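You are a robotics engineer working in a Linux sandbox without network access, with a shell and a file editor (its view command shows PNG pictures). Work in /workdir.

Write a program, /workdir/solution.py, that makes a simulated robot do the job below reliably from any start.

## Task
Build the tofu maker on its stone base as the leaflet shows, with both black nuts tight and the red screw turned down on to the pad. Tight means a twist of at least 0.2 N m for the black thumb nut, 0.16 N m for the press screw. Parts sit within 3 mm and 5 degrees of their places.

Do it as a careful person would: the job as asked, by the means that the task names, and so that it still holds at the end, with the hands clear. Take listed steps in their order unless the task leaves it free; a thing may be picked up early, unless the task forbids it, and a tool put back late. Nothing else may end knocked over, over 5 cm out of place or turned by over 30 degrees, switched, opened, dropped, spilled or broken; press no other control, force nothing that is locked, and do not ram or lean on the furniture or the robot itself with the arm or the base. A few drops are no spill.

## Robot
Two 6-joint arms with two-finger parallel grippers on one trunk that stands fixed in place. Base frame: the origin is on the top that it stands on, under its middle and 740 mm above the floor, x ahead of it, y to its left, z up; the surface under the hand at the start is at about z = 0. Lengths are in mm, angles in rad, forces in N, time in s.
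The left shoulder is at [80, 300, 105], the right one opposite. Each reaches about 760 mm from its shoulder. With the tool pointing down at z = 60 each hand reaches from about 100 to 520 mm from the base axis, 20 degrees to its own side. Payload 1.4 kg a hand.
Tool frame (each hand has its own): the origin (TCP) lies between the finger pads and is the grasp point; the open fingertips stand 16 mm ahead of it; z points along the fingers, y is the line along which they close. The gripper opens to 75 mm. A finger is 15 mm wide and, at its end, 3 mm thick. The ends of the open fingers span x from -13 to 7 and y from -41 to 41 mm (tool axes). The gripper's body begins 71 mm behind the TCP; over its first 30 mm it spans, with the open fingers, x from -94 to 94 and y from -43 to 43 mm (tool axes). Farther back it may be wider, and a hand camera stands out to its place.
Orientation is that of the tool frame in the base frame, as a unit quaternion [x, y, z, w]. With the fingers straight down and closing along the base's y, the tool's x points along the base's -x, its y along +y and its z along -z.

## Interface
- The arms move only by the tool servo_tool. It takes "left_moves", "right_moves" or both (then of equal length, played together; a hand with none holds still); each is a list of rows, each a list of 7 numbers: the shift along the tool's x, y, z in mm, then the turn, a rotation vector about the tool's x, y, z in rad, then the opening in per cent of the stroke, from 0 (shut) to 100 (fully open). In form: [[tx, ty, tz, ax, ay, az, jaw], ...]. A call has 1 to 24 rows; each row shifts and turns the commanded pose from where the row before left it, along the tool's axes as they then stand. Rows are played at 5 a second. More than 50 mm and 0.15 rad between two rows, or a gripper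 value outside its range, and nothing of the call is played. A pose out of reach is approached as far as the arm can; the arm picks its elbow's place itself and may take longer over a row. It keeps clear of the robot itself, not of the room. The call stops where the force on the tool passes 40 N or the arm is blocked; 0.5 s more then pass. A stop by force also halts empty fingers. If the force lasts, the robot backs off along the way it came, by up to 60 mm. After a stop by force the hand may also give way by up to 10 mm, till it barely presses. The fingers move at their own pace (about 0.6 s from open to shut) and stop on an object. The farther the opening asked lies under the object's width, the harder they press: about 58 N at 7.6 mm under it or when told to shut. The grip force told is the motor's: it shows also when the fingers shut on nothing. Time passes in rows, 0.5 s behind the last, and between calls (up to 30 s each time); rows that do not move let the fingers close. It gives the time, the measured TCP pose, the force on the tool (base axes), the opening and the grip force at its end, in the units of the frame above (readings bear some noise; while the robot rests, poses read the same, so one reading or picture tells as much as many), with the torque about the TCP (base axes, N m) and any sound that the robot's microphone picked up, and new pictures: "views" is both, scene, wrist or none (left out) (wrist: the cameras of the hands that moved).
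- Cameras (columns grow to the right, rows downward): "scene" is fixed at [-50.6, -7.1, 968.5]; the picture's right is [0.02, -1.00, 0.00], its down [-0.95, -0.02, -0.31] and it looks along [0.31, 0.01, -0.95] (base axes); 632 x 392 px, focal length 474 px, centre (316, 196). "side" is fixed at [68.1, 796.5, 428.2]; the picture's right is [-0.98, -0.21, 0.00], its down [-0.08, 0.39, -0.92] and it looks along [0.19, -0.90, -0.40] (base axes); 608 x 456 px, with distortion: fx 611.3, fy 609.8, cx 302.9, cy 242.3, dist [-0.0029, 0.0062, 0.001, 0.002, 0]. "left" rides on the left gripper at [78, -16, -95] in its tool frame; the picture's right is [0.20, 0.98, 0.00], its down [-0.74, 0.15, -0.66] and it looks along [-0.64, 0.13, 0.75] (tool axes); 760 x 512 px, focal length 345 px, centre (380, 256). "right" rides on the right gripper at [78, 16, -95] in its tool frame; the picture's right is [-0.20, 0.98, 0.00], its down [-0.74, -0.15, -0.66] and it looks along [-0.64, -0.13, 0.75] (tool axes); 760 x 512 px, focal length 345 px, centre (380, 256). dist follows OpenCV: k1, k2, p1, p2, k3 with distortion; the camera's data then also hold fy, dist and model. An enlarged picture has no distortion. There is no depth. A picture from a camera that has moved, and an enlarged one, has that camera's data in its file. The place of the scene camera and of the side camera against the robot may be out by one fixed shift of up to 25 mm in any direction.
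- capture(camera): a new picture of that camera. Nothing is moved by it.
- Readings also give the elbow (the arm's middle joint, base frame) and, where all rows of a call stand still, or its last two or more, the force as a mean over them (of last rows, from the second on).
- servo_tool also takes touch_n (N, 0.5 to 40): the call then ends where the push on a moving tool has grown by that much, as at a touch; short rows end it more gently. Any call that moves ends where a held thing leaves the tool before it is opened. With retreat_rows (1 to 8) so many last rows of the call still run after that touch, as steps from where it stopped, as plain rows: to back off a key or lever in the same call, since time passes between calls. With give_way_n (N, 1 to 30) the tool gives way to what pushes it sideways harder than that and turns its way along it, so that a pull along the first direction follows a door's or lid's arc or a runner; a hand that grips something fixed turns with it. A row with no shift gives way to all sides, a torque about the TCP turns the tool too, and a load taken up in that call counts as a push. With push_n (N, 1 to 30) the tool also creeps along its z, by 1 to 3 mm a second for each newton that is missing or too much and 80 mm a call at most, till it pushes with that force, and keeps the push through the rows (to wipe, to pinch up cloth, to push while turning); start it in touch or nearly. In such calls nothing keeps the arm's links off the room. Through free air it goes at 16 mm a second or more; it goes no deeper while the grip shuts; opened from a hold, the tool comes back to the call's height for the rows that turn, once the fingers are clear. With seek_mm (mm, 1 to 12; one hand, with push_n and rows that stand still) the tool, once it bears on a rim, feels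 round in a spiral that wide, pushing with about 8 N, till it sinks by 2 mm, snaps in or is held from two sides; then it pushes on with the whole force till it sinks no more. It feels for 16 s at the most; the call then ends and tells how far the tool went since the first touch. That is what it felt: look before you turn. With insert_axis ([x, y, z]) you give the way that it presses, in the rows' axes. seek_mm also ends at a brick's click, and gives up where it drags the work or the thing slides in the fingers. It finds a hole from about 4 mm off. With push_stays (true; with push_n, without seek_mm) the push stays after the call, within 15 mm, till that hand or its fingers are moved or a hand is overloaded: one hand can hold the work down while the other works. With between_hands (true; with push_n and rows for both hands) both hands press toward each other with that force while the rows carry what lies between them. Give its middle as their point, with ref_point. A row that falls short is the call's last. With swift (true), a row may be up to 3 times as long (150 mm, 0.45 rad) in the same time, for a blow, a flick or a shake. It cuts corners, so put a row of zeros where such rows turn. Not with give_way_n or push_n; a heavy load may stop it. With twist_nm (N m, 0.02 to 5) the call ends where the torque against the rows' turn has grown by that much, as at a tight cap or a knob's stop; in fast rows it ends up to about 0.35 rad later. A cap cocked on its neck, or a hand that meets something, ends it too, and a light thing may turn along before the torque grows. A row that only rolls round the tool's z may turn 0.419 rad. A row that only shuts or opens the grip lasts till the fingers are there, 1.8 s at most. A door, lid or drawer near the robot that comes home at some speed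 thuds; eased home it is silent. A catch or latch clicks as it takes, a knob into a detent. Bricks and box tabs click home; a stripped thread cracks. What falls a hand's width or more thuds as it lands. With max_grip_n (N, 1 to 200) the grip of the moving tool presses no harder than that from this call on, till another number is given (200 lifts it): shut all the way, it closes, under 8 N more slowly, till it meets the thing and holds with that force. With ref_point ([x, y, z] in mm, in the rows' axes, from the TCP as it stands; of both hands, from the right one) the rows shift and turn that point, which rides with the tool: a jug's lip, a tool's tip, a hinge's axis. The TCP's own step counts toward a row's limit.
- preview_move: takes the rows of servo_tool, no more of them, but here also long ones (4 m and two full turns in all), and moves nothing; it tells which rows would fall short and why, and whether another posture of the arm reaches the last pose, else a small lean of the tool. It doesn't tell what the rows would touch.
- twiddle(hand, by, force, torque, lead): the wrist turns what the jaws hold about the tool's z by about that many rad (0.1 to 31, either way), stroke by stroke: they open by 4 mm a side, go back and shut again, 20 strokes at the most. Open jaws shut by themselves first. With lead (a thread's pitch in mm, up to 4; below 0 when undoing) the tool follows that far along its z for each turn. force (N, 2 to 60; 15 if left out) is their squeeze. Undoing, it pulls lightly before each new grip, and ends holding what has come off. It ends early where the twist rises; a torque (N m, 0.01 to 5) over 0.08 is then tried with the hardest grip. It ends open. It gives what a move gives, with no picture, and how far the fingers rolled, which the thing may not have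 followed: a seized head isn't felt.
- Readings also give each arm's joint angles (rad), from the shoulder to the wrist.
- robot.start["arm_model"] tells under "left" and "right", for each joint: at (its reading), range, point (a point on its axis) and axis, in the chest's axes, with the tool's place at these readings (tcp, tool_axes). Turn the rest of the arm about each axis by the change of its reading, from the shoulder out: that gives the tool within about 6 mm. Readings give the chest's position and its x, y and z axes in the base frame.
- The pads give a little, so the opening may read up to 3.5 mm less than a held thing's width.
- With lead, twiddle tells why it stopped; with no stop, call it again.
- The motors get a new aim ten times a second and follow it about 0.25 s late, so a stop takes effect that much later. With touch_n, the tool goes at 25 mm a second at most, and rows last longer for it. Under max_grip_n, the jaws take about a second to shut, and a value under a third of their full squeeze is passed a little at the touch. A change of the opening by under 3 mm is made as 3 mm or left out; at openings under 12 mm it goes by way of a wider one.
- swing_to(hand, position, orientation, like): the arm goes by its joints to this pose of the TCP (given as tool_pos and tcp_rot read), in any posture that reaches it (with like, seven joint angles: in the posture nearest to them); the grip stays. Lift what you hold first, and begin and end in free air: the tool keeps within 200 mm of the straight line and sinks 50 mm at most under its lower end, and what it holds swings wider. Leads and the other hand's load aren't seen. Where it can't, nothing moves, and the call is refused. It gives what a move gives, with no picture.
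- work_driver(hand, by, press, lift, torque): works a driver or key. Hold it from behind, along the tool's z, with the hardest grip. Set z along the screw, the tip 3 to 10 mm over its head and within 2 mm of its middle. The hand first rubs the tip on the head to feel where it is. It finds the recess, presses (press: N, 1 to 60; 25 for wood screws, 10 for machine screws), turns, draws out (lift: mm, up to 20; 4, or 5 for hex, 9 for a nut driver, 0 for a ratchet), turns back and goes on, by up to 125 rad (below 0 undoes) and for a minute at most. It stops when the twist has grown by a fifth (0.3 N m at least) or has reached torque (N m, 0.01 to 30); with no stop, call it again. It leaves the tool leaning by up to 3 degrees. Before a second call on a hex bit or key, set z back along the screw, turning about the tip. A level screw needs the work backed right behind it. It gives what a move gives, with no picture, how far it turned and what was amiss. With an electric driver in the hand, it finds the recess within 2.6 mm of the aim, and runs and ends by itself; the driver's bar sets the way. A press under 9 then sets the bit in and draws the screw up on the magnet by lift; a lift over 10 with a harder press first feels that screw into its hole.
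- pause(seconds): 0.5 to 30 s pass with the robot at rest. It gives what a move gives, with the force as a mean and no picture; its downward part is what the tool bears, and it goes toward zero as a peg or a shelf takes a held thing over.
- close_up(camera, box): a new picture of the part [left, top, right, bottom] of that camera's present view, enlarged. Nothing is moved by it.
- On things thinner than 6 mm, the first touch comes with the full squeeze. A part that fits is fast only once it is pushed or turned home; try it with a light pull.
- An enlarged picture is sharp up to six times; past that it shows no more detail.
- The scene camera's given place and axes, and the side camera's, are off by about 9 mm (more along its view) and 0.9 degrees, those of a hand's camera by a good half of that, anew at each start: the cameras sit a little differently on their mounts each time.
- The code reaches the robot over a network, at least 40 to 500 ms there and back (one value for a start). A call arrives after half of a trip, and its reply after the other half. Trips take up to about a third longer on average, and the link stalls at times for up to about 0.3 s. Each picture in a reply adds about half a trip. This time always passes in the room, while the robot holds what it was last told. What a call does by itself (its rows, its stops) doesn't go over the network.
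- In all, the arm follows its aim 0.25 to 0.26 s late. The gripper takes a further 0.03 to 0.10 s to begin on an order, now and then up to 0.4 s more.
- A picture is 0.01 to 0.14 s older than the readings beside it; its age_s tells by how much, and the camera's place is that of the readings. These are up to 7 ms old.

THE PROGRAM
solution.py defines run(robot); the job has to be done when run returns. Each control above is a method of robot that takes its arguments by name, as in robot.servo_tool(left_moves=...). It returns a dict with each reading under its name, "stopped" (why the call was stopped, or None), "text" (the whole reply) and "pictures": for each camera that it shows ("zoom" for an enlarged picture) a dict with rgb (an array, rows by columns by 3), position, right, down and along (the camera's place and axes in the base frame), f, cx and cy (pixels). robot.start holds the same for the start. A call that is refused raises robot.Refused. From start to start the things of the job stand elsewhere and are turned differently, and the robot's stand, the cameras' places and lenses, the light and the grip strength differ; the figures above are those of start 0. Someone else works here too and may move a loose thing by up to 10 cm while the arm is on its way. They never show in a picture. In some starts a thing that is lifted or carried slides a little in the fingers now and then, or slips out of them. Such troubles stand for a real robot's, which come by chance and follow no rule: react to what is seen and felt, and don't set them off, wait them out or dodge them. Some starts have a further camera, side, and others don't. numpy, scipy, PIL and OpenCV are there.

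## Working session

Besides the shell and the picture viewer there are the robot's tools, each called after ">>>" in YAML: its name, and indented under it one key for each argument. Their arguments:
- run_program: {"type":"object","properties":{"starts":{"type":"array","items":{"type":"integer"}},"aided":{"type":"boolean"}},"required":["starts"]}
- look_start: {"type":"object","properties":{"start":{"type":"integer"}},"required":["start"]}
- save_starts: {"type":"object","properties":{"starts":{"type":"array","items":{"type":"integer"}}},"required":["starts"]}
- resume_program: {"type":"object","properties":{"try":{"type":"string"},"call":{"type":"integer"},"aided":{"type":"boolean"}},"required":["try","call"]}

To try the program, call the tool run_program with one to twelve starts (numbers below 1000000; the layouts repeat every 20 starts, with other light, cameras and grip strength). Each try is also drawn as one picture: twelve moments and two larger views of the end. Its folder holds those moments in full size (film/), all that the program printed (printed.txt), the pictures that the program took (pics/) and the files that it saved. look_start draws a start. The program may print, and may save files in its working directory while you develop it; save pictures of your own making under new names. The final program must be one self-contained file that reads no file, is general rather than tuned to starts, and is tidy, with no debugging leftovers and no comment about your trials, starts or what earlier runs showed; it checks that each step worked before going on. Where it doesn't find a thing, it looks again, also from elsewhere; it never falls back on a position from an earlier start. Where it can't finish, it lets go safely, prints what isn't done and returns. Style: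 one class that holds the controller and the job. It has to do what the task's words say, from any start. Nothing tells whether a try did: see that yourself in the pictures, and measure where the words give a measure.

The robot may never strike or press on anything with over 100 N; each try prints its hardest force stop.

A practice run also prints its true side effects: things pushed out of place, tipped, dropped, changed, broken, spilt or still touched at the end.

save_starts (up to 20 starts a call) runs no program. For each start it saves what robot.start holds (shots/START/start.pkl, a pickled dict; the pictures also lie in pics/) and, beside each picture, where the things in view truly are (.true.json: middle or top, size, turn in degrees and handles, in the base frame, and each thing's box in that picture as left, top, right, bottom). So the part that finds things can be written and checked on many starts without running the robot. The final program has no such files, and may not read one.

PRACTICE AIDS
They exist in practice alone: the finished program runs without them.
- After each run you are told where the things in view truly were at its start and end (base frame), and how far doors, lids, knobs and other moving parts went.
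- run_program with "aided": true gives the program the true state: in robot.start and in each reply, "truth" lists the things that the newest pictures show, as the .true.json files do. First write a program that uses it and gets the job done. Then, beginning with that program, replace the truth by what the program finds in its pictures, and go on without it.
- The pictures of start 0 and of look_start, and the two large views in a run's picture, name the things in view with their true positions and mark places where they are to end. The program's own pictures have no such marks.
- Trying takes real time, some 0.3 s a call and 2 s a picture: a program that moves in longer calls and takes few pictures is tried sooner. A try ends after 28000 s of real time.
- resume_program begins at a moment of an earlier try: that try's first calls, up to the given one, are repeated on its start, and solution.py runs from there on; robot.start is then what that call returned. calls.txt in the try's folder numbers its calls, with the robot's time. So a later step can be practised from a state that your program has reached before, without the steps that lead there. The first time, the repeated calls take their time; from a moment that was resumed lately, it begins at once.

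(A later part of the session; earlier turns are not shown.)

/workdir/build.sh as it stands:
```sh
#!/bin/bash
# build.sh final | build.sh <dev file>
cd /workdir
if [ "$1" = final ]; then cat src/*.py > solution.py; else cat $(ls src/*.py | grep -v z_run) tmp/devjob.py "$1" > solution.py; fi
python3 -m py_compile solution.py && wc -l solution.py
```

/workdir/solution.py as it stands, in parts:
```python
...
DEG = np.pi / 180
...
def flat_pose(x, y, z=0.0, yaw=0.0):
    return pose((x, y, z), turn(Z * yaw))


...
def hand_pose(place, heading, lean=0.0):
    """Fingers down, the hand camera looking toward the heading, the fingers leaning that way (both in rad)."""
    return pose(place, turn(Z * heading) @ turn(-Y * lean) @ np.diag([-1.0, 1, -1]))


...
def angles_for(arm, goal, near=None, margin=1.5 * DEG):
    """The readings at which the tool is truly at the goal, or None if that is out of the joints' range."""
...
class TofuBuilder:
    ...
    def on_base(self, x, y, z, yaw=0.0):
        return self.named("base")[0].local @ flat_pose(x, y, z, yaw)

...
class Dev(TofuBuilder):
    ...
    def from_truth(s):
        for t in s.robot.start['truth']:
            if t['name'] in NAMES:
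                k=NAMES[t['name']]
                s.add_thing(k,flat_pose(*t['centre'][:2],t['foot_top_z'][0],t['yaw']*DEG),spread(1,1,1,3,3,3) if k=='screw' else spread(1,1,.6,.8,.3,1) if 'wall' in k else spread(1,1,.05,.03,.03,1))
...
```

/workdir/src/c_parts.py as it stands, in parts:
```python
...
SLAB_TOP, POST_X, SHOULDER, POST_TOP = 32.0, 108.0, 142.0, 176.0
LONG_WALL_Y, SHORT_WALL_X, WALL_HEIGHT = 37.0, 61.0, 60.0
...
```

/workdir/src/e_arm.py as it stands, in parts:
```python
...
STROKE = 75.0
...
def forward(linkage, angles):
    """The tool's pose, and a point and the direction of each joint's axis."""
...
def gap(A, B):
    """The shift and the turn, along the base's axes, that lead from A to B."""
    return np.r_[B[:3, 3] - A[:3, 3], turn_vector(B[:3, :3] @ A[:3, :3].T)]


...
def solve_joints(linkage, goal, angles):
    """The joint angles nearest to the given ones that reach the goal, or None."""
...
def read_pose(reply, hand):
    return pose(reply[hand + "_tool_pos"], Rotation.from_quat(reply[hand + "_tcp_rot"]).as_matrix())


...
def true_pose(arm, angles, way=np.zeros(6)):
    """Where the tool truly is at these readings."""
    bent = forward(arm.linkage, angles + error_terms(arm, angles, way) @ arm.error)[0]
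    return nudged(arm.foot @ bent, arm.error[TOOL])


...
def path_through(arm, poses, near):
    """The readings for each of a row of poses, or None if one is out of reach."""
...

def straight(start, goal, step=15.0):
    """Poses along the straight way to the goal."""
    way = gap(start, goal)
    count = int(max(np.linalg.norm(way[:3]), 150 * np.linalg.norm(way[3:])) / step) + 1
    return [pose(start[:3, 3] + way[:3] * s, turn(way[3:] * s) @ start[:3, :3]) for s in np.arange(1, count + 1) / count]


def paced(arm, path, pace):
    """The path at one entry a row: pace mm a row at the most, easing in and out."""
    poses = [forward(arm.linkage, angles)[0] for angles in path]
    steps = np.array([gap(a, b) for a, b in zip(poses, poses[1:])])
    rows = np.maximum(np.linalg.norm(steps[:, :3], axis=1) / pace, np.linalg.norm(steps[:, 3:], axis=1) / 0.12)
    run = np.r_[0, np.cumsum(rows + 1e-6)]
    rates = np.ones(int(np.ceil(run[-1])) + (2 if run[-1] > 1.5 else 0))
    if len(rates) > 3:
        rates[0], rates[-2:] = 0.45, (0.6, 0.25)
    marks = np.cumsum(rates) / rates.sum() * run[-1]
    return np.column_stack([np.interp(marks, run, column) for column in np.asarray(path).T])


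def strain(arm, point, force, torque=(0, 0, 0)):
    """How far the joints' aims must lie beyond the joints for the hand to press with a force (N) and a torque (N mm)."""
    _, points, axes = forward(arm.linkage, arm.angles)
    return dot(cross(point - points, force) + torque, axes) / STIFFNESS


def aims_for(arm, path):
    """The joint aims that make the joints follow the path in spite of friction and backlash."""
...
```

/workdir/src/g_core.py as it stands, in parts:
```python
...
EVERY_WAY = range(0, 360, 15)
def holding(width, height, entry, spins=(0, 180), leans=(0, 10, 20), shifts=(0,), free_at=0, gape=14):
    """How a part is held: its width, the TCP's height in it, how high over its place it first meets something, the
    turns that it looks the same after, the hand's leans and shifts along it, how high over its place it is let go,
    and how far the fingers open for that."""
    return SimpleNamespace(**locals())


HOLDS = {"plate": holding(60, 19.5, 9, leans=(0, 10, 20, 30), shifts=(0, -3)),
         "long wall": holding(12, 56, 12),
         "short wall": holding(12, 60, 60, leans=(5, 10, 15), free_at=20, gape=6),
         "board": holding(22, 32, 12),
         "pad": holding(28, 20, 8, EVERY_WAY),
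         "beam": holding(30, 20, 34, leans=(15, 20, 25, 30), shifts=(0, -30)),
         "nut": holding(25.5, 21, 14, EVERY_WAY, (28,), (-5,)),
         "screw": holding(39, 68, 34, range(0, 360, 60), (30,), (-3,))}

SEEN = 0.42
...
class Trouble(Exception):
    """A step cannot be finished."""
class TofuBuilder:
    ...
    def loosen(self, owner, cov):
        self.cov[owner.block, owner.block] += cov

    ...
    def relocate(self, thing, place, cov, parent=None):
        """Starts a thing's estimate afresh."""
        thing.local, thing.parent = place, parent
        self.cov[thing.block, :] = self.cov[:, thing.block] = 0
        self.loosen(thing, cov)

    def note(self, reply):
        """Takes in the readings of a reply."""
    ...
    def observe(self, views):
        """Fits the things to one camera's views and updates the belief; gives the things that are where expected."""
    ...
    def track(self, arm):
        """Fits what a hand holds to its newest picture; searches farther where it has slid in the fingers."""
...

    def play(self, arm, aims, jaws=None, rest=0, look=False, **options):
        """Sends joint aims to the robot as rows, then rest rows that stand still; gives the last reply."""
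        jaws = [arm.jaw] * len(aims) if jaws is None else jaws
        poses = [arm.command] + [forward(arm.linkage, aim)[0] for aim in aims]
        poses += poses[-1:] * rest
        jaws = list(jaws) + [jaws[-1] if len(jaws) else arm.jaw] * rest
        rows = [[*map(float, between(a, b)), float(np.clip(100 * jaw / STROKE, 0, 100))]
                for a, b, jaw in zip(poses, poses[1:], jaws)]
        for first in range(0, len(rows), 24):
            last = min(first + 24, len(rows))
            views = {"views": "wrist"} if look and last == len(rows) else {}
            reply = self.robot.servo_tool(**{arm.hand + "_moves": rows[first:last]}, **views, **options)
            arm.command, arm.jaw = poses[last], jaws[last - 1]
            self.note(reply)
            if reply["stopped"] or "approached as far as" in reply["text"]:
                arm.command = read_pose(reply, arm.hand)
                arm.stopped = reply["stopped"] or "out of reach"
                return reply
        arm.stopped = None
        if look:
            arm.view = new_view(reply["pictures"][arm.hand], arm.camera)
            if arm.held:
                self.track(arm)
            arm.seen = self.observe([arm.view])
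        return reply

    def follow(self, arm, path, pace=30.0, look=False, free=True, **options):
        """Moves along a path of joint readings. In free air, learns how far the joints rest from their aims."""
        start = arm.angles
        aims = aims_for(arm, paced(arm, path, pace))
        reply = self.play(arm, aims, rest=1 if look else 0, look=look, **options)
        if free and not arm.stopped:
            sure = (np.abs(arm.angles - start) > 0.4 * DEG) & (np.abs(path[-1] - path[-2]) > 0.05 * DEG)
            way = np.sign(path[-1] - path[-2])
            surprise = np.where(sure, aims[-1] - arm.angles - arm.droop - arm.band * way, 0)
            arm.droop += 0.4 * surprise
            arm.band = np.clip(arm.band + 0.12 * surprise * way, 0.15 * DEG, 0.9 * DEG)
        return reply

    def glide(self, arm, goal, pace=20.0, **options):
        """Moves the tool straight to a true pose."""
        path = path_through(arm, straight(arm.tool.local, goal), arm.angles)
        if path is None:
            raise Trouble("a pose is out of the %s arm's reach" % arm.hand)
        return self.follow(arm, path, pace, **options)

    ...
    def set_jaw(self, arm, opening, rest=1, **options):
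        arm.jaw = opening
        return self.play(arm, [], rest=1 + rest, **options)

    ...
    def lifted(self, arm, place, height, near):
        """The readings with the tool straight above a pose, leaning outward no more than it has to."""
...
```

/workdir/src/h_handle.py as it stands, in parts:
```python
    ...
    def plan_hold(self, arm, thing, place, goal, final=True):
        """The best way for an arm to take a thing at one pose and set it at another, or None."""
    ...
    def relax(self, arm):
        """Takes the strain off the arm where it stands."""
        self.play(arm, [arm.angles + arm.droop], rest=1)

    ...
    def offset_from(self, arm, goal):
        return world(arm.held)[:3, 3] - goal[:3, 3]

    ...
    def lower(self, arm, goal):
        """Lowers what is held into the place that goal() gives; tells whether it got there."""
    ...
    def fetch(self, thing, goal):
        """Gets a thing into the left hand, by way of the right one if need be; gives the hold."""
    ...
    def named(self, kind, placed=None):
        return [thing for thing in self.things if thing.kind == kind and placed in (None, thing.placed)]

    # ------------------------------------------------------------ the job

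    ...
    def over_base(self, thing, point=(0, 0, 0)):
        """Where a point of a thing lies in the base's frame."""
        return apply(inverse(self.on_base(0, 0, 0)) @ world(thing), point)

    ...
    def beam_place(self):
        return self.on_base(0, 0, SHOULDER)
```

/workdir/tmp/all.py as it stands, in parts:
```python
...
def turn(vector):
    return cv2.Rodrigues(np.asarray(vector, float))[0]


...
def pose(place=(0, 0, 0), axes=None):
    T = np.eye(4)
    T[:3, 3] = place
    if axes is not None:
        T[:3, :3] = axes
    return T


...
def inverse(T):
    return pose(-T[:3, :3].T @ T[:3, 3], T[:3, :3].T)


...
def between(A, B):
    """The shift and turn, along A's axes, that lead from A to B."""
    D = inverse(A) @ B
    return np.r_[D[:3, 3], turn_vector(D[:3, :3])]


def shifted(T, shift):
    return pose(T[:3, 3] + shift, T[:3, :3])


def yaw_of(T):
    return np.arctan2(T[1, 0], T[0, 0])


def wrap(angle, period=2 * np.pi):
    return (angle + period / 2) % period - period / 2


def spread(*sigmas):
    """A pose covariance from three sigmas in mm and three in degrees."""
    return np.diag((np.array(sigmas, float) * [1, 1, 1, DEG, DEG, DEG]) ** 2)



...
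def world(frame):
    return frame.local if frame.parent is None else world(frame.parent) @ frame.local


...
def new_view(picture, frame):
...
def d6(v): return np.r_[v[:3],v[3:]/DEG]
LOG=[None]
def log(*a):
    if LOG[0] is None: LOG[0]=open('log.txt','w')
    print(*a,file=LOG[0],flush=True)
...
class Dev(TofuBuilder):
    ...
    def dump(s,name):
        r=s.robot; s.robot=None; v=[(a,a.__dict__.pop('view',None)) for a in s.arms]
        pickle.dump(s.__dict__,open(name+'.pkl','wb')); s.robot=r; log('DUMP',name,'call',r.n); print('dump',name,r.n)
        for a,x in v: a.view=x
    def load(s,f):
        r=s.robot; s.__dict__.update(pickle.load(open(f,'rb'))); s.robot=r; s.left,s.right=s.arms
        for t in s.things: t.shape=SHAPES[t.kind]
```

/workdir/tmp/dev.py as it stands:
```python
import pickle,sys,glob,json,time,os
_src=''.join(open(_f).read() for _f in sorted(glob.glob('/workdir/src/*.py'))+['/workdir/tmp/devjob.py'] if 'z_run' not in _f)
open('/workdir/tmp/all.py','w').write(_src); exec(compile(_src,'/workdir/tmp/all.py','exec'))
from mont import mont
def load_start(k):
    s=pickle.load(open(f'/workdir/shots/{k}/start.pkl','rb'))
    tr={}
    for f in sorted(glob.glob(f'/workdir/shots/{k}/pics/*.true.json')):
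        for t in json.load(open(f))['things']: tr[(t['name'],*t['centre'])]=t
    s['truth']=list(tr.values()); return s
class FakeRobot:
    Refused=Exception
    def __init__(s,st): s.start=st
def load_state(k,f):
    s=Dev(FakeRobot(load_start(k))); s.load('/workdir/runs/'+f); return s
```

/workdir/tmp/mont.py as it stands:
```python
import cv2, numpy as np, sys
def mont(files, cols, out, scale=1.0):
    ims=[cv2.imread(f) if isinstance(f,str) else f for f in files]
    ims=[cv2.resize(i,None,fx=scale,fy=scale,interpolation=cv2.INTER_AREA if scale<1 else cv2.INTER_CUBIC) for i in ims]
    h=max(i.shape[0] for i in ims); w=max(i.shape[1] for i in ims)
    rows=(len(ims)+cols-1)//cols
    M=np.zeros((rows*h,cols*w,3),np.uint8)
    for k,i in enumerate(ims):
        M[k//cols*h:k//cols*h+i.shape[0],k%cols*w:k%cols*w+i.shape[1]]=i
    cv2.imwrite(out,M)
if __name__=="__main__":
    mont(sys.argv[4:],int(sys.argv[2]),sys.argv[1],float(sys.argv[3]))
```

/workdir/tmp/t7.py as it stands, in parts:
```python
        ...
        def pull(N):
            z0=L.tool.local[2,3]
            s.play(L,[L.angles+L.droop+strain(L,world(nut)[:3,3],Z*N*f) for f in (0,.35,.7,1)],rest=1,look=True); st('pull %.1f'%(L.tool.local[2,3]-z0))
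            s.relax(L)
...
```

```bash
cd /workdir && cat runs/022_start1/log.txt | grep -v "seen" | cut -c1-260 | tail -80
```

```text
swing -55 55 None [ 1.3 -0.6 -1.2 -0.  -0.3  0.1] [-2.7  5.1 -4.5] [-0.03, 0.0, -0.08] 38.0 0.1 706.4  real 4.6
swing 55 -55 None [-0.6 -1.2 -1.7  0.2  0.1 -0.1] [-0.8 -2.4 -0.3] [0.06, -0.15, 0.1] 24.8 9.7 711.4  real 8.7
swing -55 55 None [ 1.1 -0.6 -0.7 -0.1 -0.1 -0.1] [-2.6  5.6 -4.5] [-0.05, 0.03, -0.11] 38.0 0.2 715.4  real 3.6
swing 55 -55 None [-0.7 -1.4 -1.1 -0.1  0.3  0.1] [-2.1  0.5  0. ] [0.03, -0.02, 0.08] 24.4 7.9 720.3  real 9.2
swing -55 55 None [ 0.5 -1.2 -1.3 -0.2 -0.  -0. ] [-4.4  6.1 -5.2] [-0.06, 0.03, -0.05] 38.3 0.1 724.4  real 4.0
swing 55 -55 None [-0.1 -0.1 -1.6 -0.1 -0.   0.1] [-7.6  3.6  0. ] [0.06, -0.14, 0.05] 25.4 9.9 729.4  real 8.3
swing -55 55 None [ 0.8 -1.6 -0.4 -0.1 -0.   0.2] [-2.6  4.8 -4. ] [-0.06, 0.05, -0.06] 38.3 0.1 734.4  real 5.1
swing 55 -55 None [-0.5 -0.9 -0.5 -0.1  0.   0.2] [-1.8 -1.5 -0.4] [0.12, 0.04, 0.04] 23.8 13.0 739.5  real 10.1
swing -55 55 None [ 0.6 -1.5 -0.9 -0.1 -0.1  0.2] [-0.8  4.  -2.3] [-0.06, 0.03, -0.05] 37.6 0.1 743.6  real 3.1
swing 55 -55 None [-0.4 -0.4 -1.2  0.3  0.   0. ] [-5.1  1.3 -0.2] [-0.01, -0.06, 0.07] 25.4 12.3 748.2  real 8.5
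swing -55 55 None [ 1.3 -1.  -0.8 -0.2  0.1  0.2] [-2.6  5.  -3.7] [-0.06, -0.02, -0.1] 38.3 0.1 753.2  real 5.0
swing 55 -55 None [-0.5 -1.4 -0.6  0.3  0.5 -0. ] [-2.7  0.3  0.4] [-0.01, -0.18, 0.08] 23.8 13.1 758.1  real 8.6
swing -55 55 None [ 0.5 -1.4  0.6  0.2  0.1  0.2] [-1.9  6.  -3.5] [-0.06, 0.03, -0.08] 38.0 0.1 762.2  real 3.4
swing 55 -55 None [-0.5 -0.6 -0.1  0.1  0.   0.1] [-5.5  3.6 -0.3] [0.08, 0.02, 0.1] 25.1 11.3 767.1  real 5.8
swing -55 55 None [-0.1 -0.9 -0.3  0.1  0.5  0. ] [-2.   4.  -3.4] [-0.12, 0.0, -0.11] 38.0 0.1 772.1  real 3.3
swing 55 -55 None [-0.3 -1.  -1.1  0.5  0.2  0.7] [-4.2  2.7 -0.1] [0.03, 0.01, 0.09] 24.8 7.5 776.8 [([330.0, 18.0, 171.0], -160.0, 0, [163.0, 179.0])] real 6.8
swing -55 55 None [ 0.9 -1.6 -0.1  0.   0.3  0.1] [-2.6  6.1 -4.4] [-0.07, 0.01, -0.06] 37.6 0.1 781.9  real 3.6
swing 55 -55 None [-0.1 -0.6 -0.5  0.3  0.   0.3] [-5.6  3.7  0. ] [-0.02, 0.01, 0.04] 24.4 11.2 787.0 [([330.0, 18.0, 171.0], 93.0, 0, [163.0, 179.0])] real 7.1
swing -55 55 None [-0.  -1.5 -0.3  0.1  0.1  0.2] [-1.9  4.4 -3.2] [-0.06, 0.07, -0.05] 38.6 0.1 792.0  real 3.6
swing 55 -55 None [-0.  -0.9 -1.2  0.6  0.2  0.4] [-2.5  1.2  0.3] [0.08, 0.08, 0.11] 25.4 9.1 796.9 [([330.0, 18.0, 170.0], -17.0, 0, [162.0, 178.0])] real 6.9
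swing -55 55 None [ 0.8 -1.2 -0.2 -0.1  0.2 -0.1] [-4.   6.3 -4.7] [-0.01, 0.03, -0.06] 38.3 0.0 801.3  real 3.0
swing 55 -55 None [ 0.  -1.1  0.1  0.1  0.5  1.4] [-3.2  1.   0.1] [0.0, -0.1, 0.2] 24.4 10.9 806.3 [([330.0, 18.0, 170.0], -115.0, 0, [162.0, 178.0])] real 7.4
swing -55 55 None [ 1.5 -1.4 -0.1 -0.1  0.2 -0.1] [-1.6  4.1 -1.2] [-0.02, 0.0, -0.09] 38.3 0.0 810.7  real 3.0
swing 55 -55 None [-0.8 -6.3 -0.4 -1.   0.4  0.4] [-3.8  0.2  0.3] [0.03, -0.09, 0.21] 24.1 10.2 816.1 [([330.0, 18.0, 170.0], -118.0, 0, [162.0, 178.0])] real 7.4
DUMP seated call 314
swing -55 30 None [ 1.3  0.6  0.1  0.2 -0.1 -0.3] [-1.7  4.1 -3.2] [-0.05, 0.0, -0.08] 38.0 0.1 820.8 [([330.0, 18.0, 170.0], -118.0, 0, [162.0, 178.0])] real 5.0
DUMP gripped call 316
tight 1 None [-0.1 -0.   0.1 -0.  -0.  -0. ] [-0.9  1.  -0.6] [-0.29, 0.13, 0.04] 24.1 52.1 
tight 2 None [-0.1 -0.1  0.   0.  -0.  -0.1] [ 0.  -0.4  0.7] [-0.23, 0.17, 0.14] 24.1 51.9 
tight 3 None [-0.5 -0.5 -0.   0.   0.1 -0.6] [-0.5 -1.1  0.6] [-0.24, 0.12, 0.22] 24.1 51.9 
tight 4 None [-0.6 -0.5  0.1  0.1  0.3 -1.5] [ 0.6 -1.3  2.3] [-0.24, 0.14, 0.3] 24.1 52.2 
tight 5 None [-0.2  0.  -0.2  0.  -0.  -2.5] [ 1.1 -2.9  3.7] [-0.18, 0.12, 0.31] 24.1 51.8 [([330.0, 18.0, 170.0], -120.0, 0, [162.0, 178.0]), ([331.0, 126.0, 88.0], -90.0, 0, [0.0, 176.0])]
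tight 6 None [-0.6 -0.2 -0.2  0.1  0.1 -3. ] [ 0.8 -1.6  2.4] [-0.3, 0.18, 0.32] 24.1 52.2 
tight 7 None [-0.6 -0.2 -0.2  0.1  0.2 -4.1] [ 1.  -2.1  1.5] [-0.31, 0.13, 0.4] 24.1 52.2 
tight 8 None [ 0.1  0.1  0.1  0.1  0.1 -5. ] [ 2.4 -5.8  4.6] [0.06, 0.15, 0.49] 24.1 52.3 
tight 9 None [-0.3 -0.3 -0.1  0.1  0.2 -5.9] [ 0.9 -0.5  1.7] [-0.24, 0.07, 0.41] 24.1 51.8 
tight 10 None [ 0.1  0.3 -0.1  0.2  0.2 -6.4] [ 0.4 -1.   2.3] [-0.3, 0.12, 0.41] 24.1 52.1 [([330.0, 18.0, 170.0], -124.0, 0, [162.0, 178.0]), ([331.0, 126.0, 88.0], -90.0, 0, [0.0, 176.0])]
tight 11 None [-0.1  0.2 -0.2 -0.   0.1 -7.7] [ 0.3 -1.9  3.1] [-0.29, 0.12, 0.38] 24.1 52.3 
tight 12 None [-0.3  0.  -0.2  0.2  0.1 -8.6] [ 1.5 -1.7  1.7] [-0.31, 0.17, 0.42] 24.1 52.1 
tight 13 None [-0.5 -0.2 -0.2  0.2  0.2 -9.3] [ 0.9 -1.8  2.8] [-0.3, 0.16, 0.44] 24.1 52.1 
tight 14 None [ -0.3   0.1  -0.1  -0.    0.1 -10.6] [ 1.9 -1.2  5.2] [-0.25, 0.17, 0.47] 24.1 51.2 
tight 15 None [  0.2   0.7  -0.1   0.    0.1 -11.2] [ 0.2 -1.2  1.7] [-0.27, 0.2, 0.45] 24.1 51.8 [([330.0, 18.0, 170.0], -129.0, 0, [162.0, 178.0]), ([331.0, 126.0, 88.0], -90.0, 0, [0.0, 176.0])]
tight 16 None [  0.    0.6  -0.1   0.1   0.3 -12.4] [ 0.7 -1.3  1.7] [-0.2, 0.29, 0.47] 24.1 52.1 
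tight 17 None [  0.3   0.8  -0.2   0.1   0.2 -13.5] [ 0.1  1.1 -0.5] [-0.23, 0.18, 0.42] 24.1 52.2 
tight 18 None [  0.3   0.8  -0.2   0.1   0.3 -14.3] [ 0.  -0.8  2. ] [-0.18, 0.17, 0.49] 24.4 52.5 
tight 19 None [  0.1   0.6  -0.1   0.    0.3 -15.3] [ 0.3 -1.2  1.8] [-0.17, 0.21, 0.47] 24.4 51.6 
tight 20 None [  0.6   0.9  -0.3   0.    0.2 -16.1] [ 1.1 -2.7  2.9] [-0.17, 0.17, 0.53] 24.4 52.3 [([330.0, 18.0, 170.0], -133.0, 0, [162.0, 178.0]), ([331.0, 126.0, 88.0], -90.0, 0, [0.0, 176.0])]
tight 21 None [  0.2   0.6  -0.2   0.1   0.3 -17.1] [ 0.3 -2.8  2.3] [-0.15, 0.2, 0.51] 24.4 52.0 
tight 22 None [  0.4   0.8  -0.2  -0.    0.3 -17.9] [ 0.4 -1.4  1.1] [-0.13, 0.19, 0.6] 24.4 52.2 
tight 23 None [  0.7   1.   -0.4  -0.1   0.3 -18.8] [-0.8 -0.9  0. ] [-0.07, 0.14, 0.59] 24.4 52.0 
tight 24 None [  0.7   1.   -0.3   0.1   0.4 -19.9] [ 0.2 -1.6  0.4] [-0.13, 0.18, 0.61] 24.4 52.0 
tight 25 None [  1.    1.2  -0.3   0.    0.5 -20.9] [ 2.3 -2.4  2.3] [-0.07, 0.12, 0.63] 24.4 51.6 [([330.0, 18.0, 170.0], -138.0, 0, [162.0, 178.0]), ([331.0, 126.0, 88.0], -90.0, 0, [0.0, 176.0])]
tight 26 None [  0.7   0.8  -0.3  -0.    0.4 -21.8] [ 1.5 -2.5  2.8] [-0.05, 0.19, 0.57] 24.4 52.7 
tight 27 None [  0.8   1.1  -0.3  -0.2   0.2 -22.8] [ 1.1 -1.5  1.3] [-0.08, 0.15, 0.59] 24.4 52.3 
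tight 28 None [  1.    1.3  -0.3  -0.2   0.4 -23.7] [-0.7 -1.8  1.5] [-0.03, 0.13, 0.63] 24.4 51.7 
tight 29 None [  0.8   1.1  -0.3  -0.2   0.3 -24.6] [ 1.1 -2.1  0.9] [-0.08, 0.21, 0.63] 24.4 52.0 
tight 30 None [  1.1   1.5  -0.3  -0.2   0.4 -25.5] [-1.8 -1.6  0.1] [0.09, -0.07, 0.83] 24.4 51.8 [([330.0, 18.0, 170.0], -141.0, 0, [162.0, 178.0]), ([331.0, 126.0, 88.0], -90.0, 0, [0.0, 176.0])]
tight 31 None [  0.7   1.1  -0.1  -0.2   0.4 -26.4] [ 0.2 -1.2  0.5] [-0.1, 0.23, 0.64] 24.4 51.9 
tight 32 None [  0.8   1.1  -0.2  -0.2   0.4 -27.5] [-1.4 -1.  -0.1] [-0.07, 0.16, 0.63] 24.4 52.0 
tight 33 None [  0.6   1.   -0.2  -0.2   0.5 -28.6] [-1.1 -0.5  0.6] [-0.11, 0.21, 0.67] 24.4 52.2 
tight 34 None [  1.    1.4  -0.3  -0.1   0.5 -29.8] [-2.8  1.2 -0.6] [-0.16, 0.17, 0.61] 24.4 52.4 
tight 35 None [  1.7   1.3  -0.2  -0.2   0.6 -30.8] [-2.4  0.7 -0.3] [-0.06, 0.12, 0.61] 24.8 52.3 [([330.0, 18.0, 170.0], -144.0, 0, [162.0, 178.0]), ([331.0, 126.0, 88.0], -90.0, 0, [0.0, 176.0])]
tight 36 None [  1.5   1.2  -0.3  -0.2   0.5 -31.9] [-1.9  0.3  0.2] [-0.13, 0.14, 0.55] 24.8 52.2 
tight 37 None [  1.7   1.5  -0.3  -0.1   0.5 -33.3] [-0.6 -0.2 -0.5] [-0.08, 0.06, 0.61] 24.8 51.6 
tight 38 None [  1.8   1.5  -0.2  -0.3   0.4 -34.3] [ 0.5 -1.9  0.2] [-0.07, 0.14, 0.54] 24.8 51.8 
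tight 39 None [  1.6   1.3  -0.3  -0.2   0.4 -35. ] [-2.2  0.3 -0.3] [-0.07, 0.09, 0.56] 24.8 52.1 
```

```bash
cd /workdir
ls -la --time-style=full-iso runs/008_start1/calls.txt runs/008_start13/calls.txt runs/008_start1/solution.py runs/008_start13/solution.py runs/008_start1/pics | head -12; ls -la --time-style=full-iso runs/008_start13/pics | head -6
cat > tmp/rng.py <<'E'
import sys; sys.path.insert(0,'/workdir/tmp')
from dev import *
for k in (0,1,5,9,12,17):
    st=load_start(k); s=Dev(FakeRobot(st)); s.from_truth(); L=s.left
    out=[]
    for name,P,leans in (('near',s.on_base(-108,0,191),(28,32)),('far',s.on_base(108,0,191),(28,32)),('farlow',s.on_base(108,0,184),(28,)),('top',s.on_base(0,0,225),(30,35,40)),('mid',s.on_base(0,0,208),(30,35)),('low',s.on_base(0,0,192),(30,35))):
        P=P[:3,3]; b=np.arctan2(*(P-L.linkage.point[0])[1::-1])
        for lean in leans:
            r=[]
            for way in (1,-1):
                h=0;a=None
                while h<120:
                    a=angles_for(L,flat_pose(*P,b+way*(h+2)*DEG)@hand_pose((-5,0,0),0,lean*DEG),a,3*DEG)
                    if a is None: break
                    h+=2
                r.append(h)
            out.append(f'{name}{lean}:{r}')
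    print(k,*out)
E
python3 tmp/rng.py
```

```text
-rw-r--r-- 1 agent agent  3788 1970-01-01 00:00:00.000000000 +0000 runs/008_start1/calls.txt
-rw-r--r-- 1 agent agent  3831 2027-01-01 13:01:16.148267394 +0000 runs/008_start1/solution.py
-rw-r--r-- 1 agent agent  3818 1970-01-01 00:00:00.000000000 +0000 runs/008_start13/calls.txt
-rw-r--r-- 1 agent agent  3831 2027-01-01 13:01:15.209646933 +0000 runs/008_start13/solution.py

runs/008_start1/pics:
total 48840
drwxr-xr-x 2 agent agent  12288 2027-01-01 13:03:52.653987936 +0000 .
drwxr-xr-x 4 agent agent   4096 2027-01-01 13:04:00.435187351 +0000 ..
-rw-r--r-- 1 agent agent    195 1970-01-01 00:00:00.000000000 +0000 000_left.json
-rw-r--r-- 1 agent agent 498007 1970-01-01 00:00:00.000000000 +0000 000_left.png
-rw-r--r-- 1 agent agent    195 1970-01-01 00:00:00.000000000 +0000 000_right.json
total 41980
drwxr-xr-x 2 agent agent  12288 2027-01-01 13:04:34.164360436 +0000 .
drwxr-xr-x 4 agent agent   4096 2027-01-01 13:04:43.491189167 +0000 ..
-rw-r--r-- 1 agent agent    194 1970-01-01 00:00:00.000000000 +0000 000_left.json
-rw-r--r-- 1 agent agent 421288 1970-01-01 00:00:00.000000000 +0000 000_left.png
-rw-r--r-- 1 agent agent    196 1970-01-01 00:00:00.000000000 +0000 000_right.json
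0 near28:[70, 70] near32:[70, 70] far28:[62, 62] far32:[66, 66] farlow28:[66, 66] top30:[56, 56] top35:[60, 60] top40:[62, 62] mid30:[64, 64] mid35:[66, 66] low30:[70, 70] low35:[70, 70]
1 near28:[70, 70] near32:[70, 70] far28:[62, 62] far32:[66, 66] farlow28:[66, 66] top30:[56, 56] top35:[60, 60] top40:[62, 62] mid30:[64, 64] mid35:[66, 66] low30:[70, 70] low35:[70, 70]
5 near28:[70, 70] near32:[70, 70] far28:[64, 64] far32:[66, 66] farlow28:[68, 68] top30:[56, 56] top35:[60, 60] top40:[62, 62] mid30:[64, 64] mid35:[66, 66] low30:[70, 70] low35:[70, 70]
9 near28:[70, 70] near32:[70, 70] far28:[66, 66] far32:[68, 68] farlow28:[68, 68] top30:[56, 56] top35:[60, 60] top40:[62, 62] mid30:[64, 64] mid35:[66, 66] low30:[70, 70] low35:[70, 70]
12 near28:[70, 70] near32:[70, 70] far28:[66, 66] far32:[68, 68] farlow28:[68, 68] top30:[56, 56] top35:[60, 60] top40:[62, 62] mid30:[64, 64] mid35:[66, 66] low30:[70, 70] low35:[70, 70]
17 near28:[70, 70] near32:[70, 70] far28:[62, 62] far32:[66, 66] farlow28:[66, 66] top30:[56, 56] top35:[60, 60] top40:[62, 62] mid30:[64, 64] mid35:[66, 66] low30:[70, 70] low35:[70, 70]
```

```bash
cd /workdir && python3 - <<'E'
p='src/g_core.py'; s=open(p).read()
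s=s.replace('''         "nut": holding(25.5, 21, 14, EVERY_WAY, (28,), (-5,)),
         "screw": holding(39, 68, 34, range(0, 360, 60), (30,), (-3,))}
''','''         "nut": holding(25.5, 22, 14, EVERY_WAY, (30, 25, 20), (-5,), free_at=7),
         "screw": holding(39, 66, 34, range(0, 360, 60), (35, 30, 25), (-3,), free_at=27)}

# A thread's pitch, the squeeze (N) that runs it down, and the twist (N m) that it is tightened to.
THREADS = {"nut": SimpleNamespace(pitch=1.25, squeeze=18, tight=0.36),
           "screw": SimpleNamespace(pitch=3.0, squeeze=10, tight=0.32)}
''')
old=s[s.index('    def play(self'):s.index('    def follow(self')]
new='''    def play(self, arm, aims, rest=0, look=False, **options):
        """Sends joint aims to the robot as rows, then rest rows that stand still; gives the last reply."""
        poses = [arm.command]
        for aim in aims:
            goal = arm.command if aim is None else forward(arm.linkage, aim)[0]
            poses += straight(poses[-1], goal, 45.0, 0.145)
        poses += poses[-1:] * rest
        rows = [[*map(float, between(a, b)), float(100 * arm.jaw / STROKE)] for a, b in zip(poses, poses[1:])]
        for first in range(0, len(rows), 24):
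            last = min(first + 24, len(rows))
            views = {"views": "wrist"} if look and last == len(rows) else {}
            reply = self.robot.servo_tool(**{arm.hand + "_moves": rows[first:last]}, **views, **options)
            arm.command = poses[last]
            self.note(reply)
            if reply["stopped"] or "approached as far as" in reply["text"]:
                arm.command = nearest_on(poses[first:last + 1], read_pose(reply, arm.hand))
                arm.stopped = reply["stopped"] or "out of reach"
                return reply
        arm.stopped = None
        if look:
            arm.view = new_view(reply["pictures"][arm.hand], arm.camera)
            if arm.held:
                self.track(arm)
            arm.seen = self.observe([arm.view])
        return reply

'''
s=s.replace(old,new)
open(p,'w').write(s)
p='src/e_arm.py'; s=open(p).read()
old=s[s.index('def straight('):s.index('def paced(')]
new='''def straight(start, goal, step=15.0, angle=0.1):
    """Poses along the straight way to the goal, at most a step and an angle apart."""
    way = gap(start, goal)
    count = int(max(np.linalg.norm(way[:3]) / step, np.linalg.norm(way[3:]) / angle)) + 1
    return [pose(start[:3, 3] + way[:3] * s, turn(way[3:] * s) @ start[:3, :3]) for s in np.arange(1, count + 1) / count]


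def nearest_on(poses, place):
    """The pose along a row of poses that is nearest to a given one."""
    fine = poses[:1] + [step for a, b in zip(poses, poses[1:]) for step in straight(a, b, 0.5, 0.004)]
    return min(fine, key=lambda step: np.linalg.norm(gap(step, place) * (1, 1, 1, 200, 200, 200)))


'''
s=s.replace(old,new)
open(p,'w').write(s)

p='src/h_handle.py'; s=open(p).read()
i=s.index('    # ------------------------------------------------------------ the job')
job=s[i:]; s=s[:i].rstrip()+'\n'
open(p,'w').write(s)
job=job+'''
    def nut_place(self, end):
        return self.on_base(end * POST_X, 0, SHOULDER + 20)

    def screw_place(self):
        return self.on_base(*self.over_base(self.named("beam")[0], Z * 20)[:2], SLAB_TOP + WALL_HEIGHT + 36)
'''
open('src/k_job.py','w').write('\n'+job)
E
cat > src/i_turn.py <<'E'

    # ------------------------------------------------------------ screwing
    # The wrist cannot point straight down at this height, so the leaning hand swings round the thread's axis.

    def facing(self, arm, seat, height, angle):
        """A threaded part's pose at a height over its seat, turned by an angle from the way that the arm reaches out."""
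        out = seat[:3, 3] - arm.linkage.point[0]
        return flat_pose(*(seat[:3, 3] + Z * height), np.arctan2(out[1], out[0]) + angle)

    def widest_swing(self, arm, seat, height, grip, choices):
        """The first of the angles to which the hand can swing either way."""
        for angle in choices:
            if all(angles_for(arm, self.facing(arm, seat, height, way * angle) @ grip) is not None for way in (1, -1)):
                return angle
        raise Trouble("the %s hand has no room to turn" % arm.hand)

    def swing(self, arm, start, grip, by, sink=0.0, load=0.0, **options):
        """Sets the jaws, then turns the hand about the upright axis of a pose as it sinks; gives the pose it ends at."""
        count = int(abs(by) / 0.125) + 1
        steps = [start @ flat_pose(0, 0, -sink * s, by * s) for s in np.arange(1, count + 1) / count]
        path = path_through(arm, [step @ grip for step in steps], arm.angles)
        if path is None:
            raise Trouble("a pose is out of the %s arm's reach" % arm.hand)
        self.play(arm, [None] + aims_for(arm, path[1:] + strain(arm, start[:3, 3], -Z * load)), **options)
        log("swing", round(by / DEG), arm.stopped, d6(gap(steps[-1] @ grip, arm.tool.local)), arm.force, arm.torque.round(2).tolist(), arm.opening, self.robot.last["t"])
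        return steps[-1]

    def holds_fast(self, arm):
        """Tells whether what is in the hand stays down under a light pull."""
        height, point = arm.tool.local[2, 3], world(arm.held)[:3, 3]
        self.play(arm, [arm.angles + arm.droop + strain(arm, point, Z * pull) for pull in (0, 2.5, 5, 7)], rest=1)
        self.relax(arm)
        log("pull", arm.tool.local[2, 3] - height, arm.force)
        return arm.tool.local[2, 3] - height < 2.5

    def start_thread(self, arm, seat):
        """Sets what is held on its thread and turns it till that holds it."""
        spec = HOLDS[arm.held.kind]
        for _ in range(3):
            grip = inverse(arm.held.local)
            half = self.widest_swing(arm, seat(), spec.entry + 12, grip, np.arange(60, 10, -10) * DEG) - 5 * DEG
            if self.lower(arm, lambda: self.facing(arm, seat(), 0, half)):
                height = self.offset_from(arm, seat())[2]
                self.swing(arm, self.facing(arm, seat(), height, half), inverse(arm.held.local), -2 * half, load=3.0, look=True)
                if self.holds_fast(arm):
                    return
        raise Trouble("the %s does not take on its thread" % arm.held.kind)

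    def run_down(self, arm, thing, seat):
        """Turns a started part in light strokes till it meets its seat; gives the twist read while it ran free."""
        spec, thread = HOLDS[thing.kind], THREADS[thing.kind]
        grip = hand_pose((spec.shifts[0], 0, spec.height), 0, spec.leans[0] * DEG)
        free = []
        for count in range(60):
            height = max(thing.local[2, 3] - seat()[2, 3], 0)
            half = self.widest_swing(arm, seat(), height, grip, (60 * DEG, 30 * DEG))
            sink = min(height, thread.pitch * half / np.pi)
            self.swing_back(arm, thing, self.facing(arm, seat(), height, half), grip, look=count % 4 == 0)
            arm.jaw = 0
            end = self.swing(arm, self.facing(arm, seat(), height, half), grip, -2 * half, sink,
                             max_grip_n=thread.squeeze, twist_nm=0.15)
            thing.local = end
            self.loosen(thing, spread(0.1, 0.1, 0.3, 0.1, 0.1, 3))
            if arm.stopped and height < thread.pitch + 2:
                return np.median(free)
            free.append(arm.torque[2])
        raise Trouble("the %s does not run down" % thing.kind)

    def swing_back(self, arm, thing, goal, grip, look=False):
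        """Opens the fingers and swings them round the part to their grip on it at a new heading."""
        by = wrap(yaw_of(goal) - yaw_of(arm.tool.local @ inverse(grip)))
        arm.jaw = HOLDS[thing.kind].width + 16
        self.swing(arm, goal @ flat_pose(0, 0, 0, -by), grip, by, look=look)

    def tighten(self, arm, thing, seat, free):
        """Turns a seated part on in small steps till it takes its twist; free is the reading with no twist."""
        spec = HOLDS[thing.kind]
        grip = hand_pose((spec.shifts[0], 0, spec.height), 0, spec.leans[0] * DEG)
        place = self.facing(arm, seat(), 0, 30 * DEG)
        self.swing_back(arm, thing, place, grip, look=True)
        self.set_jaw(arm, 0, max_grip_n=200)
        aim, start, twists = solve_joints(arm.linkage, arm.command, arm.angles), arm.angles, [0.0]
        about, held = thing.local[:3, 3], arm.tool.local
        for angle in np.arange(2, 70, 2) * DEG:
            angles = angles_for(arm, pose(about, turn(-Z * angle)) @ pose(-about) @ held, start)
            self.play(arm, [aim + angles - start], rest=2)
            twists.append(arm.torque[2] - free)
            log("tight", round(angle / DEG), d6(gap(held, arm.tool.local)), arm.force, arm.torque.round(2).tolist(), arm.opening)
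            if np.mean(twists[-2:]) > THREADS[thing.kind].tight:
                return True
        return False

    def screw_on(self, kind, seat):
        arm = self.left
        thing = max(self.named(kind, False), key=lambda thing: thing.local[1, 3])
        self.fetch(thing, self.facing(arm, seat(), 0, 0))
        self.start_thread(arm, seat)
        self.dump("started_" + kind + str(len(self.named(kind, True))))
        height = self.offset_from(arm, seat())[2]
        self.relocate(thing, flat_pose(*(seat()[:3, 3] + Z * height), yaw_of(world(thing))), spread(0.5, 0.5, 1, 0.1, 0.1, 3))
        arm.held = None
        free = self.run_down(arm, thing, seat)
        self.dump("down_" + kind + str(len(self.named(kind, True))))
        if not self.tighten(arm, thing, seat, free):
            raise Trouble("the %s does not come tight" % kind)
        thing.placed = True
        self.relax(arm)
        self.set_jaw(arm, HOLDS[kind].width + 16)
        self.glide(arm, true_pose(arm, self.lifted(arm, arm.tool.local, arm.tool.local[2, 3] + 35, arm.angles)), 10, look=True)
E
cat > tmp/t9.py <<'E'
def tr(s,name):
    return [(t['centre'],t['yaw'],t['tilt'],t['foot_top_z']) for t in s.robot.truth if name in t['name'] and (t['centre'][2]>100 or name=='base')]
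_ob=Dev.observe
def ob(s,v):
    r=_ob(s,v); log('     TRUE',tr(s,'nut')+tr(s,'press screw'),'est',[np.r_[t.local[:3,3],yaw_of(t.local)/DEG] for t in s.things if t.kind in('nut','screw') and t.parent is None and t.local[2,3]>100]); return r
Dev.observe=ob
def run(robot):
    robot.start=dict(pickle.load(open('/workdir/shots/1/start.pkl','rb')))
    s=Dev(robot)
    try:
        s.load('/workdir/runs/022_start1/seated.pkl'); s.robot.n=314; L=s.left
        nut=max(s.named('nut',False),key=lambda t:t.local[1,3]); nut.local=s.nut_place(1); nut.placed=True
        log(s.tighten(L,nut,lambda:s.nut_place(1),0.08))
        s.relax(L); s.set_jaw(L,41); s.glide(L,true_pose(L,s.lifted(L,L.tool.local,L.tool.local[2,3]+35,L.angles)),10,look=True)
        log('cmd-read',d6(gap(read_pose(s.robot.last,'left'),L.command)))
        C=shifted(L.command,Z*10)
        r=s.robot.swing_to(hand='left',position=C[:3,3].tolist(),orientation=Rotation.from_matrix(C[:3,:3]).as_quat().tolist(),like=s.robot.last['left_joint angles'])
        s.note(r); L.command=C; log('swing_to cmd-read',r['t'],d6(gap(read_pose(r,'left'),C)))
        s.play(L,[],rest=3); log('after rest cmd-read',d6(gap(read_pose(s.robot.last,'left'),L.command)))
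        s.dump('nut1')
        s.screw_on('screw',s.screw_place)
        s.dump('screw')
    except Exception: traceback.print_exc(file=LOG[0]); traceback.print_exc()
E
./build.sh tmp/t9.py; python3 - <<'E'
import sys; sys.path.insert(0,'/workdir/tmp')
from dev import *
for k in range(19):
    st=load_start(k); s=Dev(FakeRobot(st)); s.from_truth(); L=s.left
    b=s.named('base')[0]
    for kind,pl in (('beam',s.beam_place()),('board',s.on_base(0,0,80))): s.named(kind)[0].local=pl
    sc=s.named('screw')
    if not sc: print(k,'no screw'); continue
    t=time.time(); h=s.plan_hold(L,sc[0],sc[0].local,s.facing(L,s.screw_place(),0,0))
    print(k,sc[0].local[:2,3],h and (round(h.merit,1),round(np.arccos(-h.grip[2,2])/DEG)),round(time.time()-t,1))
E
```

```text
1565 solution.py
0 [293. 334.] (np.float64(-8.3), 35) 0.2
1 [365. 339.] (np.float64(-7.8), 30) 0.2
2 [354. 335.] (np.float64(-7.8), 35) 0.2
3 [292. 353.] (np.float64(-7.8), 30) 0.2
4 [176. 264.] (np.float64(-8.3), 30) 0.2
5 [223. 342.] (np.float64(-7.9), 30) 0.2
6 [176. 263.] (np.float64(-8.2), 30) 0.2
7 [362. 341.] (np.float64(-7.8), 30) 0.2
8 [402. 341.] (np.float64(-7.7), 30) 0.2
9 [292. 348.] (np.float64(-7.8), 30) 0.2
10 [329. 346.] (np.float64(-7.7), 30) 0.3
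11 [240. 328.] (np.float64(-7.9), 30) 0.3
12 [164. 298.] (np.float64(-8.8), 30) 0.2
13 [380. 359.] (np.float64(-7.9), 30) 0.3
14 [196. 247.] (np.float64(-8.0), 30) 0.3
15 [358. 326.] (np.float64(-9.8), 35) 0.3
16 [172. 280.] (np.float64(-8.3), 30) 0.2
17 [237. 314.] (np.float64(-7.8), 30) 0.3
18 [390. 350.] (np.float64(-7.7), 30) 0.3
```

>>> resume_program:
  try: "022_start1"
  call: 314
  aided: true

```text
start 1: the program ran to its end; ended at 917 s after 53 calls; force stops 0; side effects: tp screw is still touched; picture: runs/023_start1/film.png
truly, at the start (base frame, mm): tofu maker base middle [331.0, 126.0, 88.0], turned -90.0 degrees; drain plate middle [260.0, -80.0, 6.0], turned -102.0 degrees; long mould wall middle [324.0, -277.0, 40.0], turned -2.0 degrees; short mould wall middle [327.0, -189.0, 40.0], turned -2.0 degrees; long mould wall middle [323.0, -321.0, 40.0], turned -2.0 degrees; short mould wall middle [325.0, -233.0, 40.0], turned -2.0 degrees; pressing board middle [185.0, 210.0, 20.0], turned -74.0 degrees; pressure pad middle [181.0, -17.0, 8.0], turned -82.0 degrees; cross beam middle [449.0, 133.0, 10.0], turned -89.0 degrees; black thumb nut middle [405.0, -52.0, 8.0], turned -109.0 degrees; black thumb nut middle [456.0, -91.0, 8.0], turned -97.0 degrees; press screw middle [365.0, 339.0, 41.0], turned -98.0 degrees; screw stand middle [365.0, 339.0, 16.0], turned -98.0 degrees; drying rack middle [325.0, -255.0, 10.0], turned -2.0 degrees; green leaf glass middle [305.0, 460.0, 38.0], turned -90.0 degrees; amber tea flask middle [210.0, 460.0, 33.0], turned -90.0 degrees
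truly, at the end (base frame, mm): tofu maker base middle [331.0, 126.0, 88.0], turned -90.0 degrees; long mould wall middle [367.0, 126.0, 62.0], turned 90.0 degrees; short mould wall middle [330.0, 65.0, 62.0], turned 180.0 degrees; long mould wall middle [294.0, 127.0, 62.0], turned 90.0 degrees; short mould wall middle [330.0, 188.0, 62.0], turned 180.0 degrees; pressing board middle [330.0, 126.0, 100.0], turned -91.0 degrees; pressure pad middle [331.0, 127.0, 120.0], turned -107.0 degrees; cross beam middle [331.0, 126.0, 152.0], turned -91.0 degrees; black thumb nut middle [330.0, 18.0, 170.0], turned -132.0 degrees; black thumb nut middle [456.0, -91.0, 8.0], turned -97.0 degrees; press screw middle [332.0, 126.0, 189.0], turned 163.0 degrees; drying rack middle [325.0, -255.0, 10.0], turned -2.0 degrees; screw stand middle [363.0, 339.0, 16.0], turned -98.0 degrees; tofu maker leaflet middle [602.0, -71.0, 133.0], turned -94.0 degrees; green leaf glass middle [305.0, 460.0, 38.0], turned -90.0 degrees; amber tea flask middle [210.0, 460.0, 33.0], turned -90.0 degrees
dump nut1 330
Traceback (most recent call last):
  File "solution.py", line 1563, in run
    s.screw_on('screw',s.screw_place)
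    ~~~~~~~~~~^^^^^^^^^^^^^^^^^^^^^^^
  File "solution.py", line 1420, in screw_on
    self.start_thread(arm, seat)
    ~~~~~~~~~~~~~~~~~^^^^^^^^^^^
  File "solution.py", line 1370, in start_thread
    raise Trouble("the %s does not take on its thread" % arm.held.kind)
<run_path>.Trouble: the screw does not take on its thread
```

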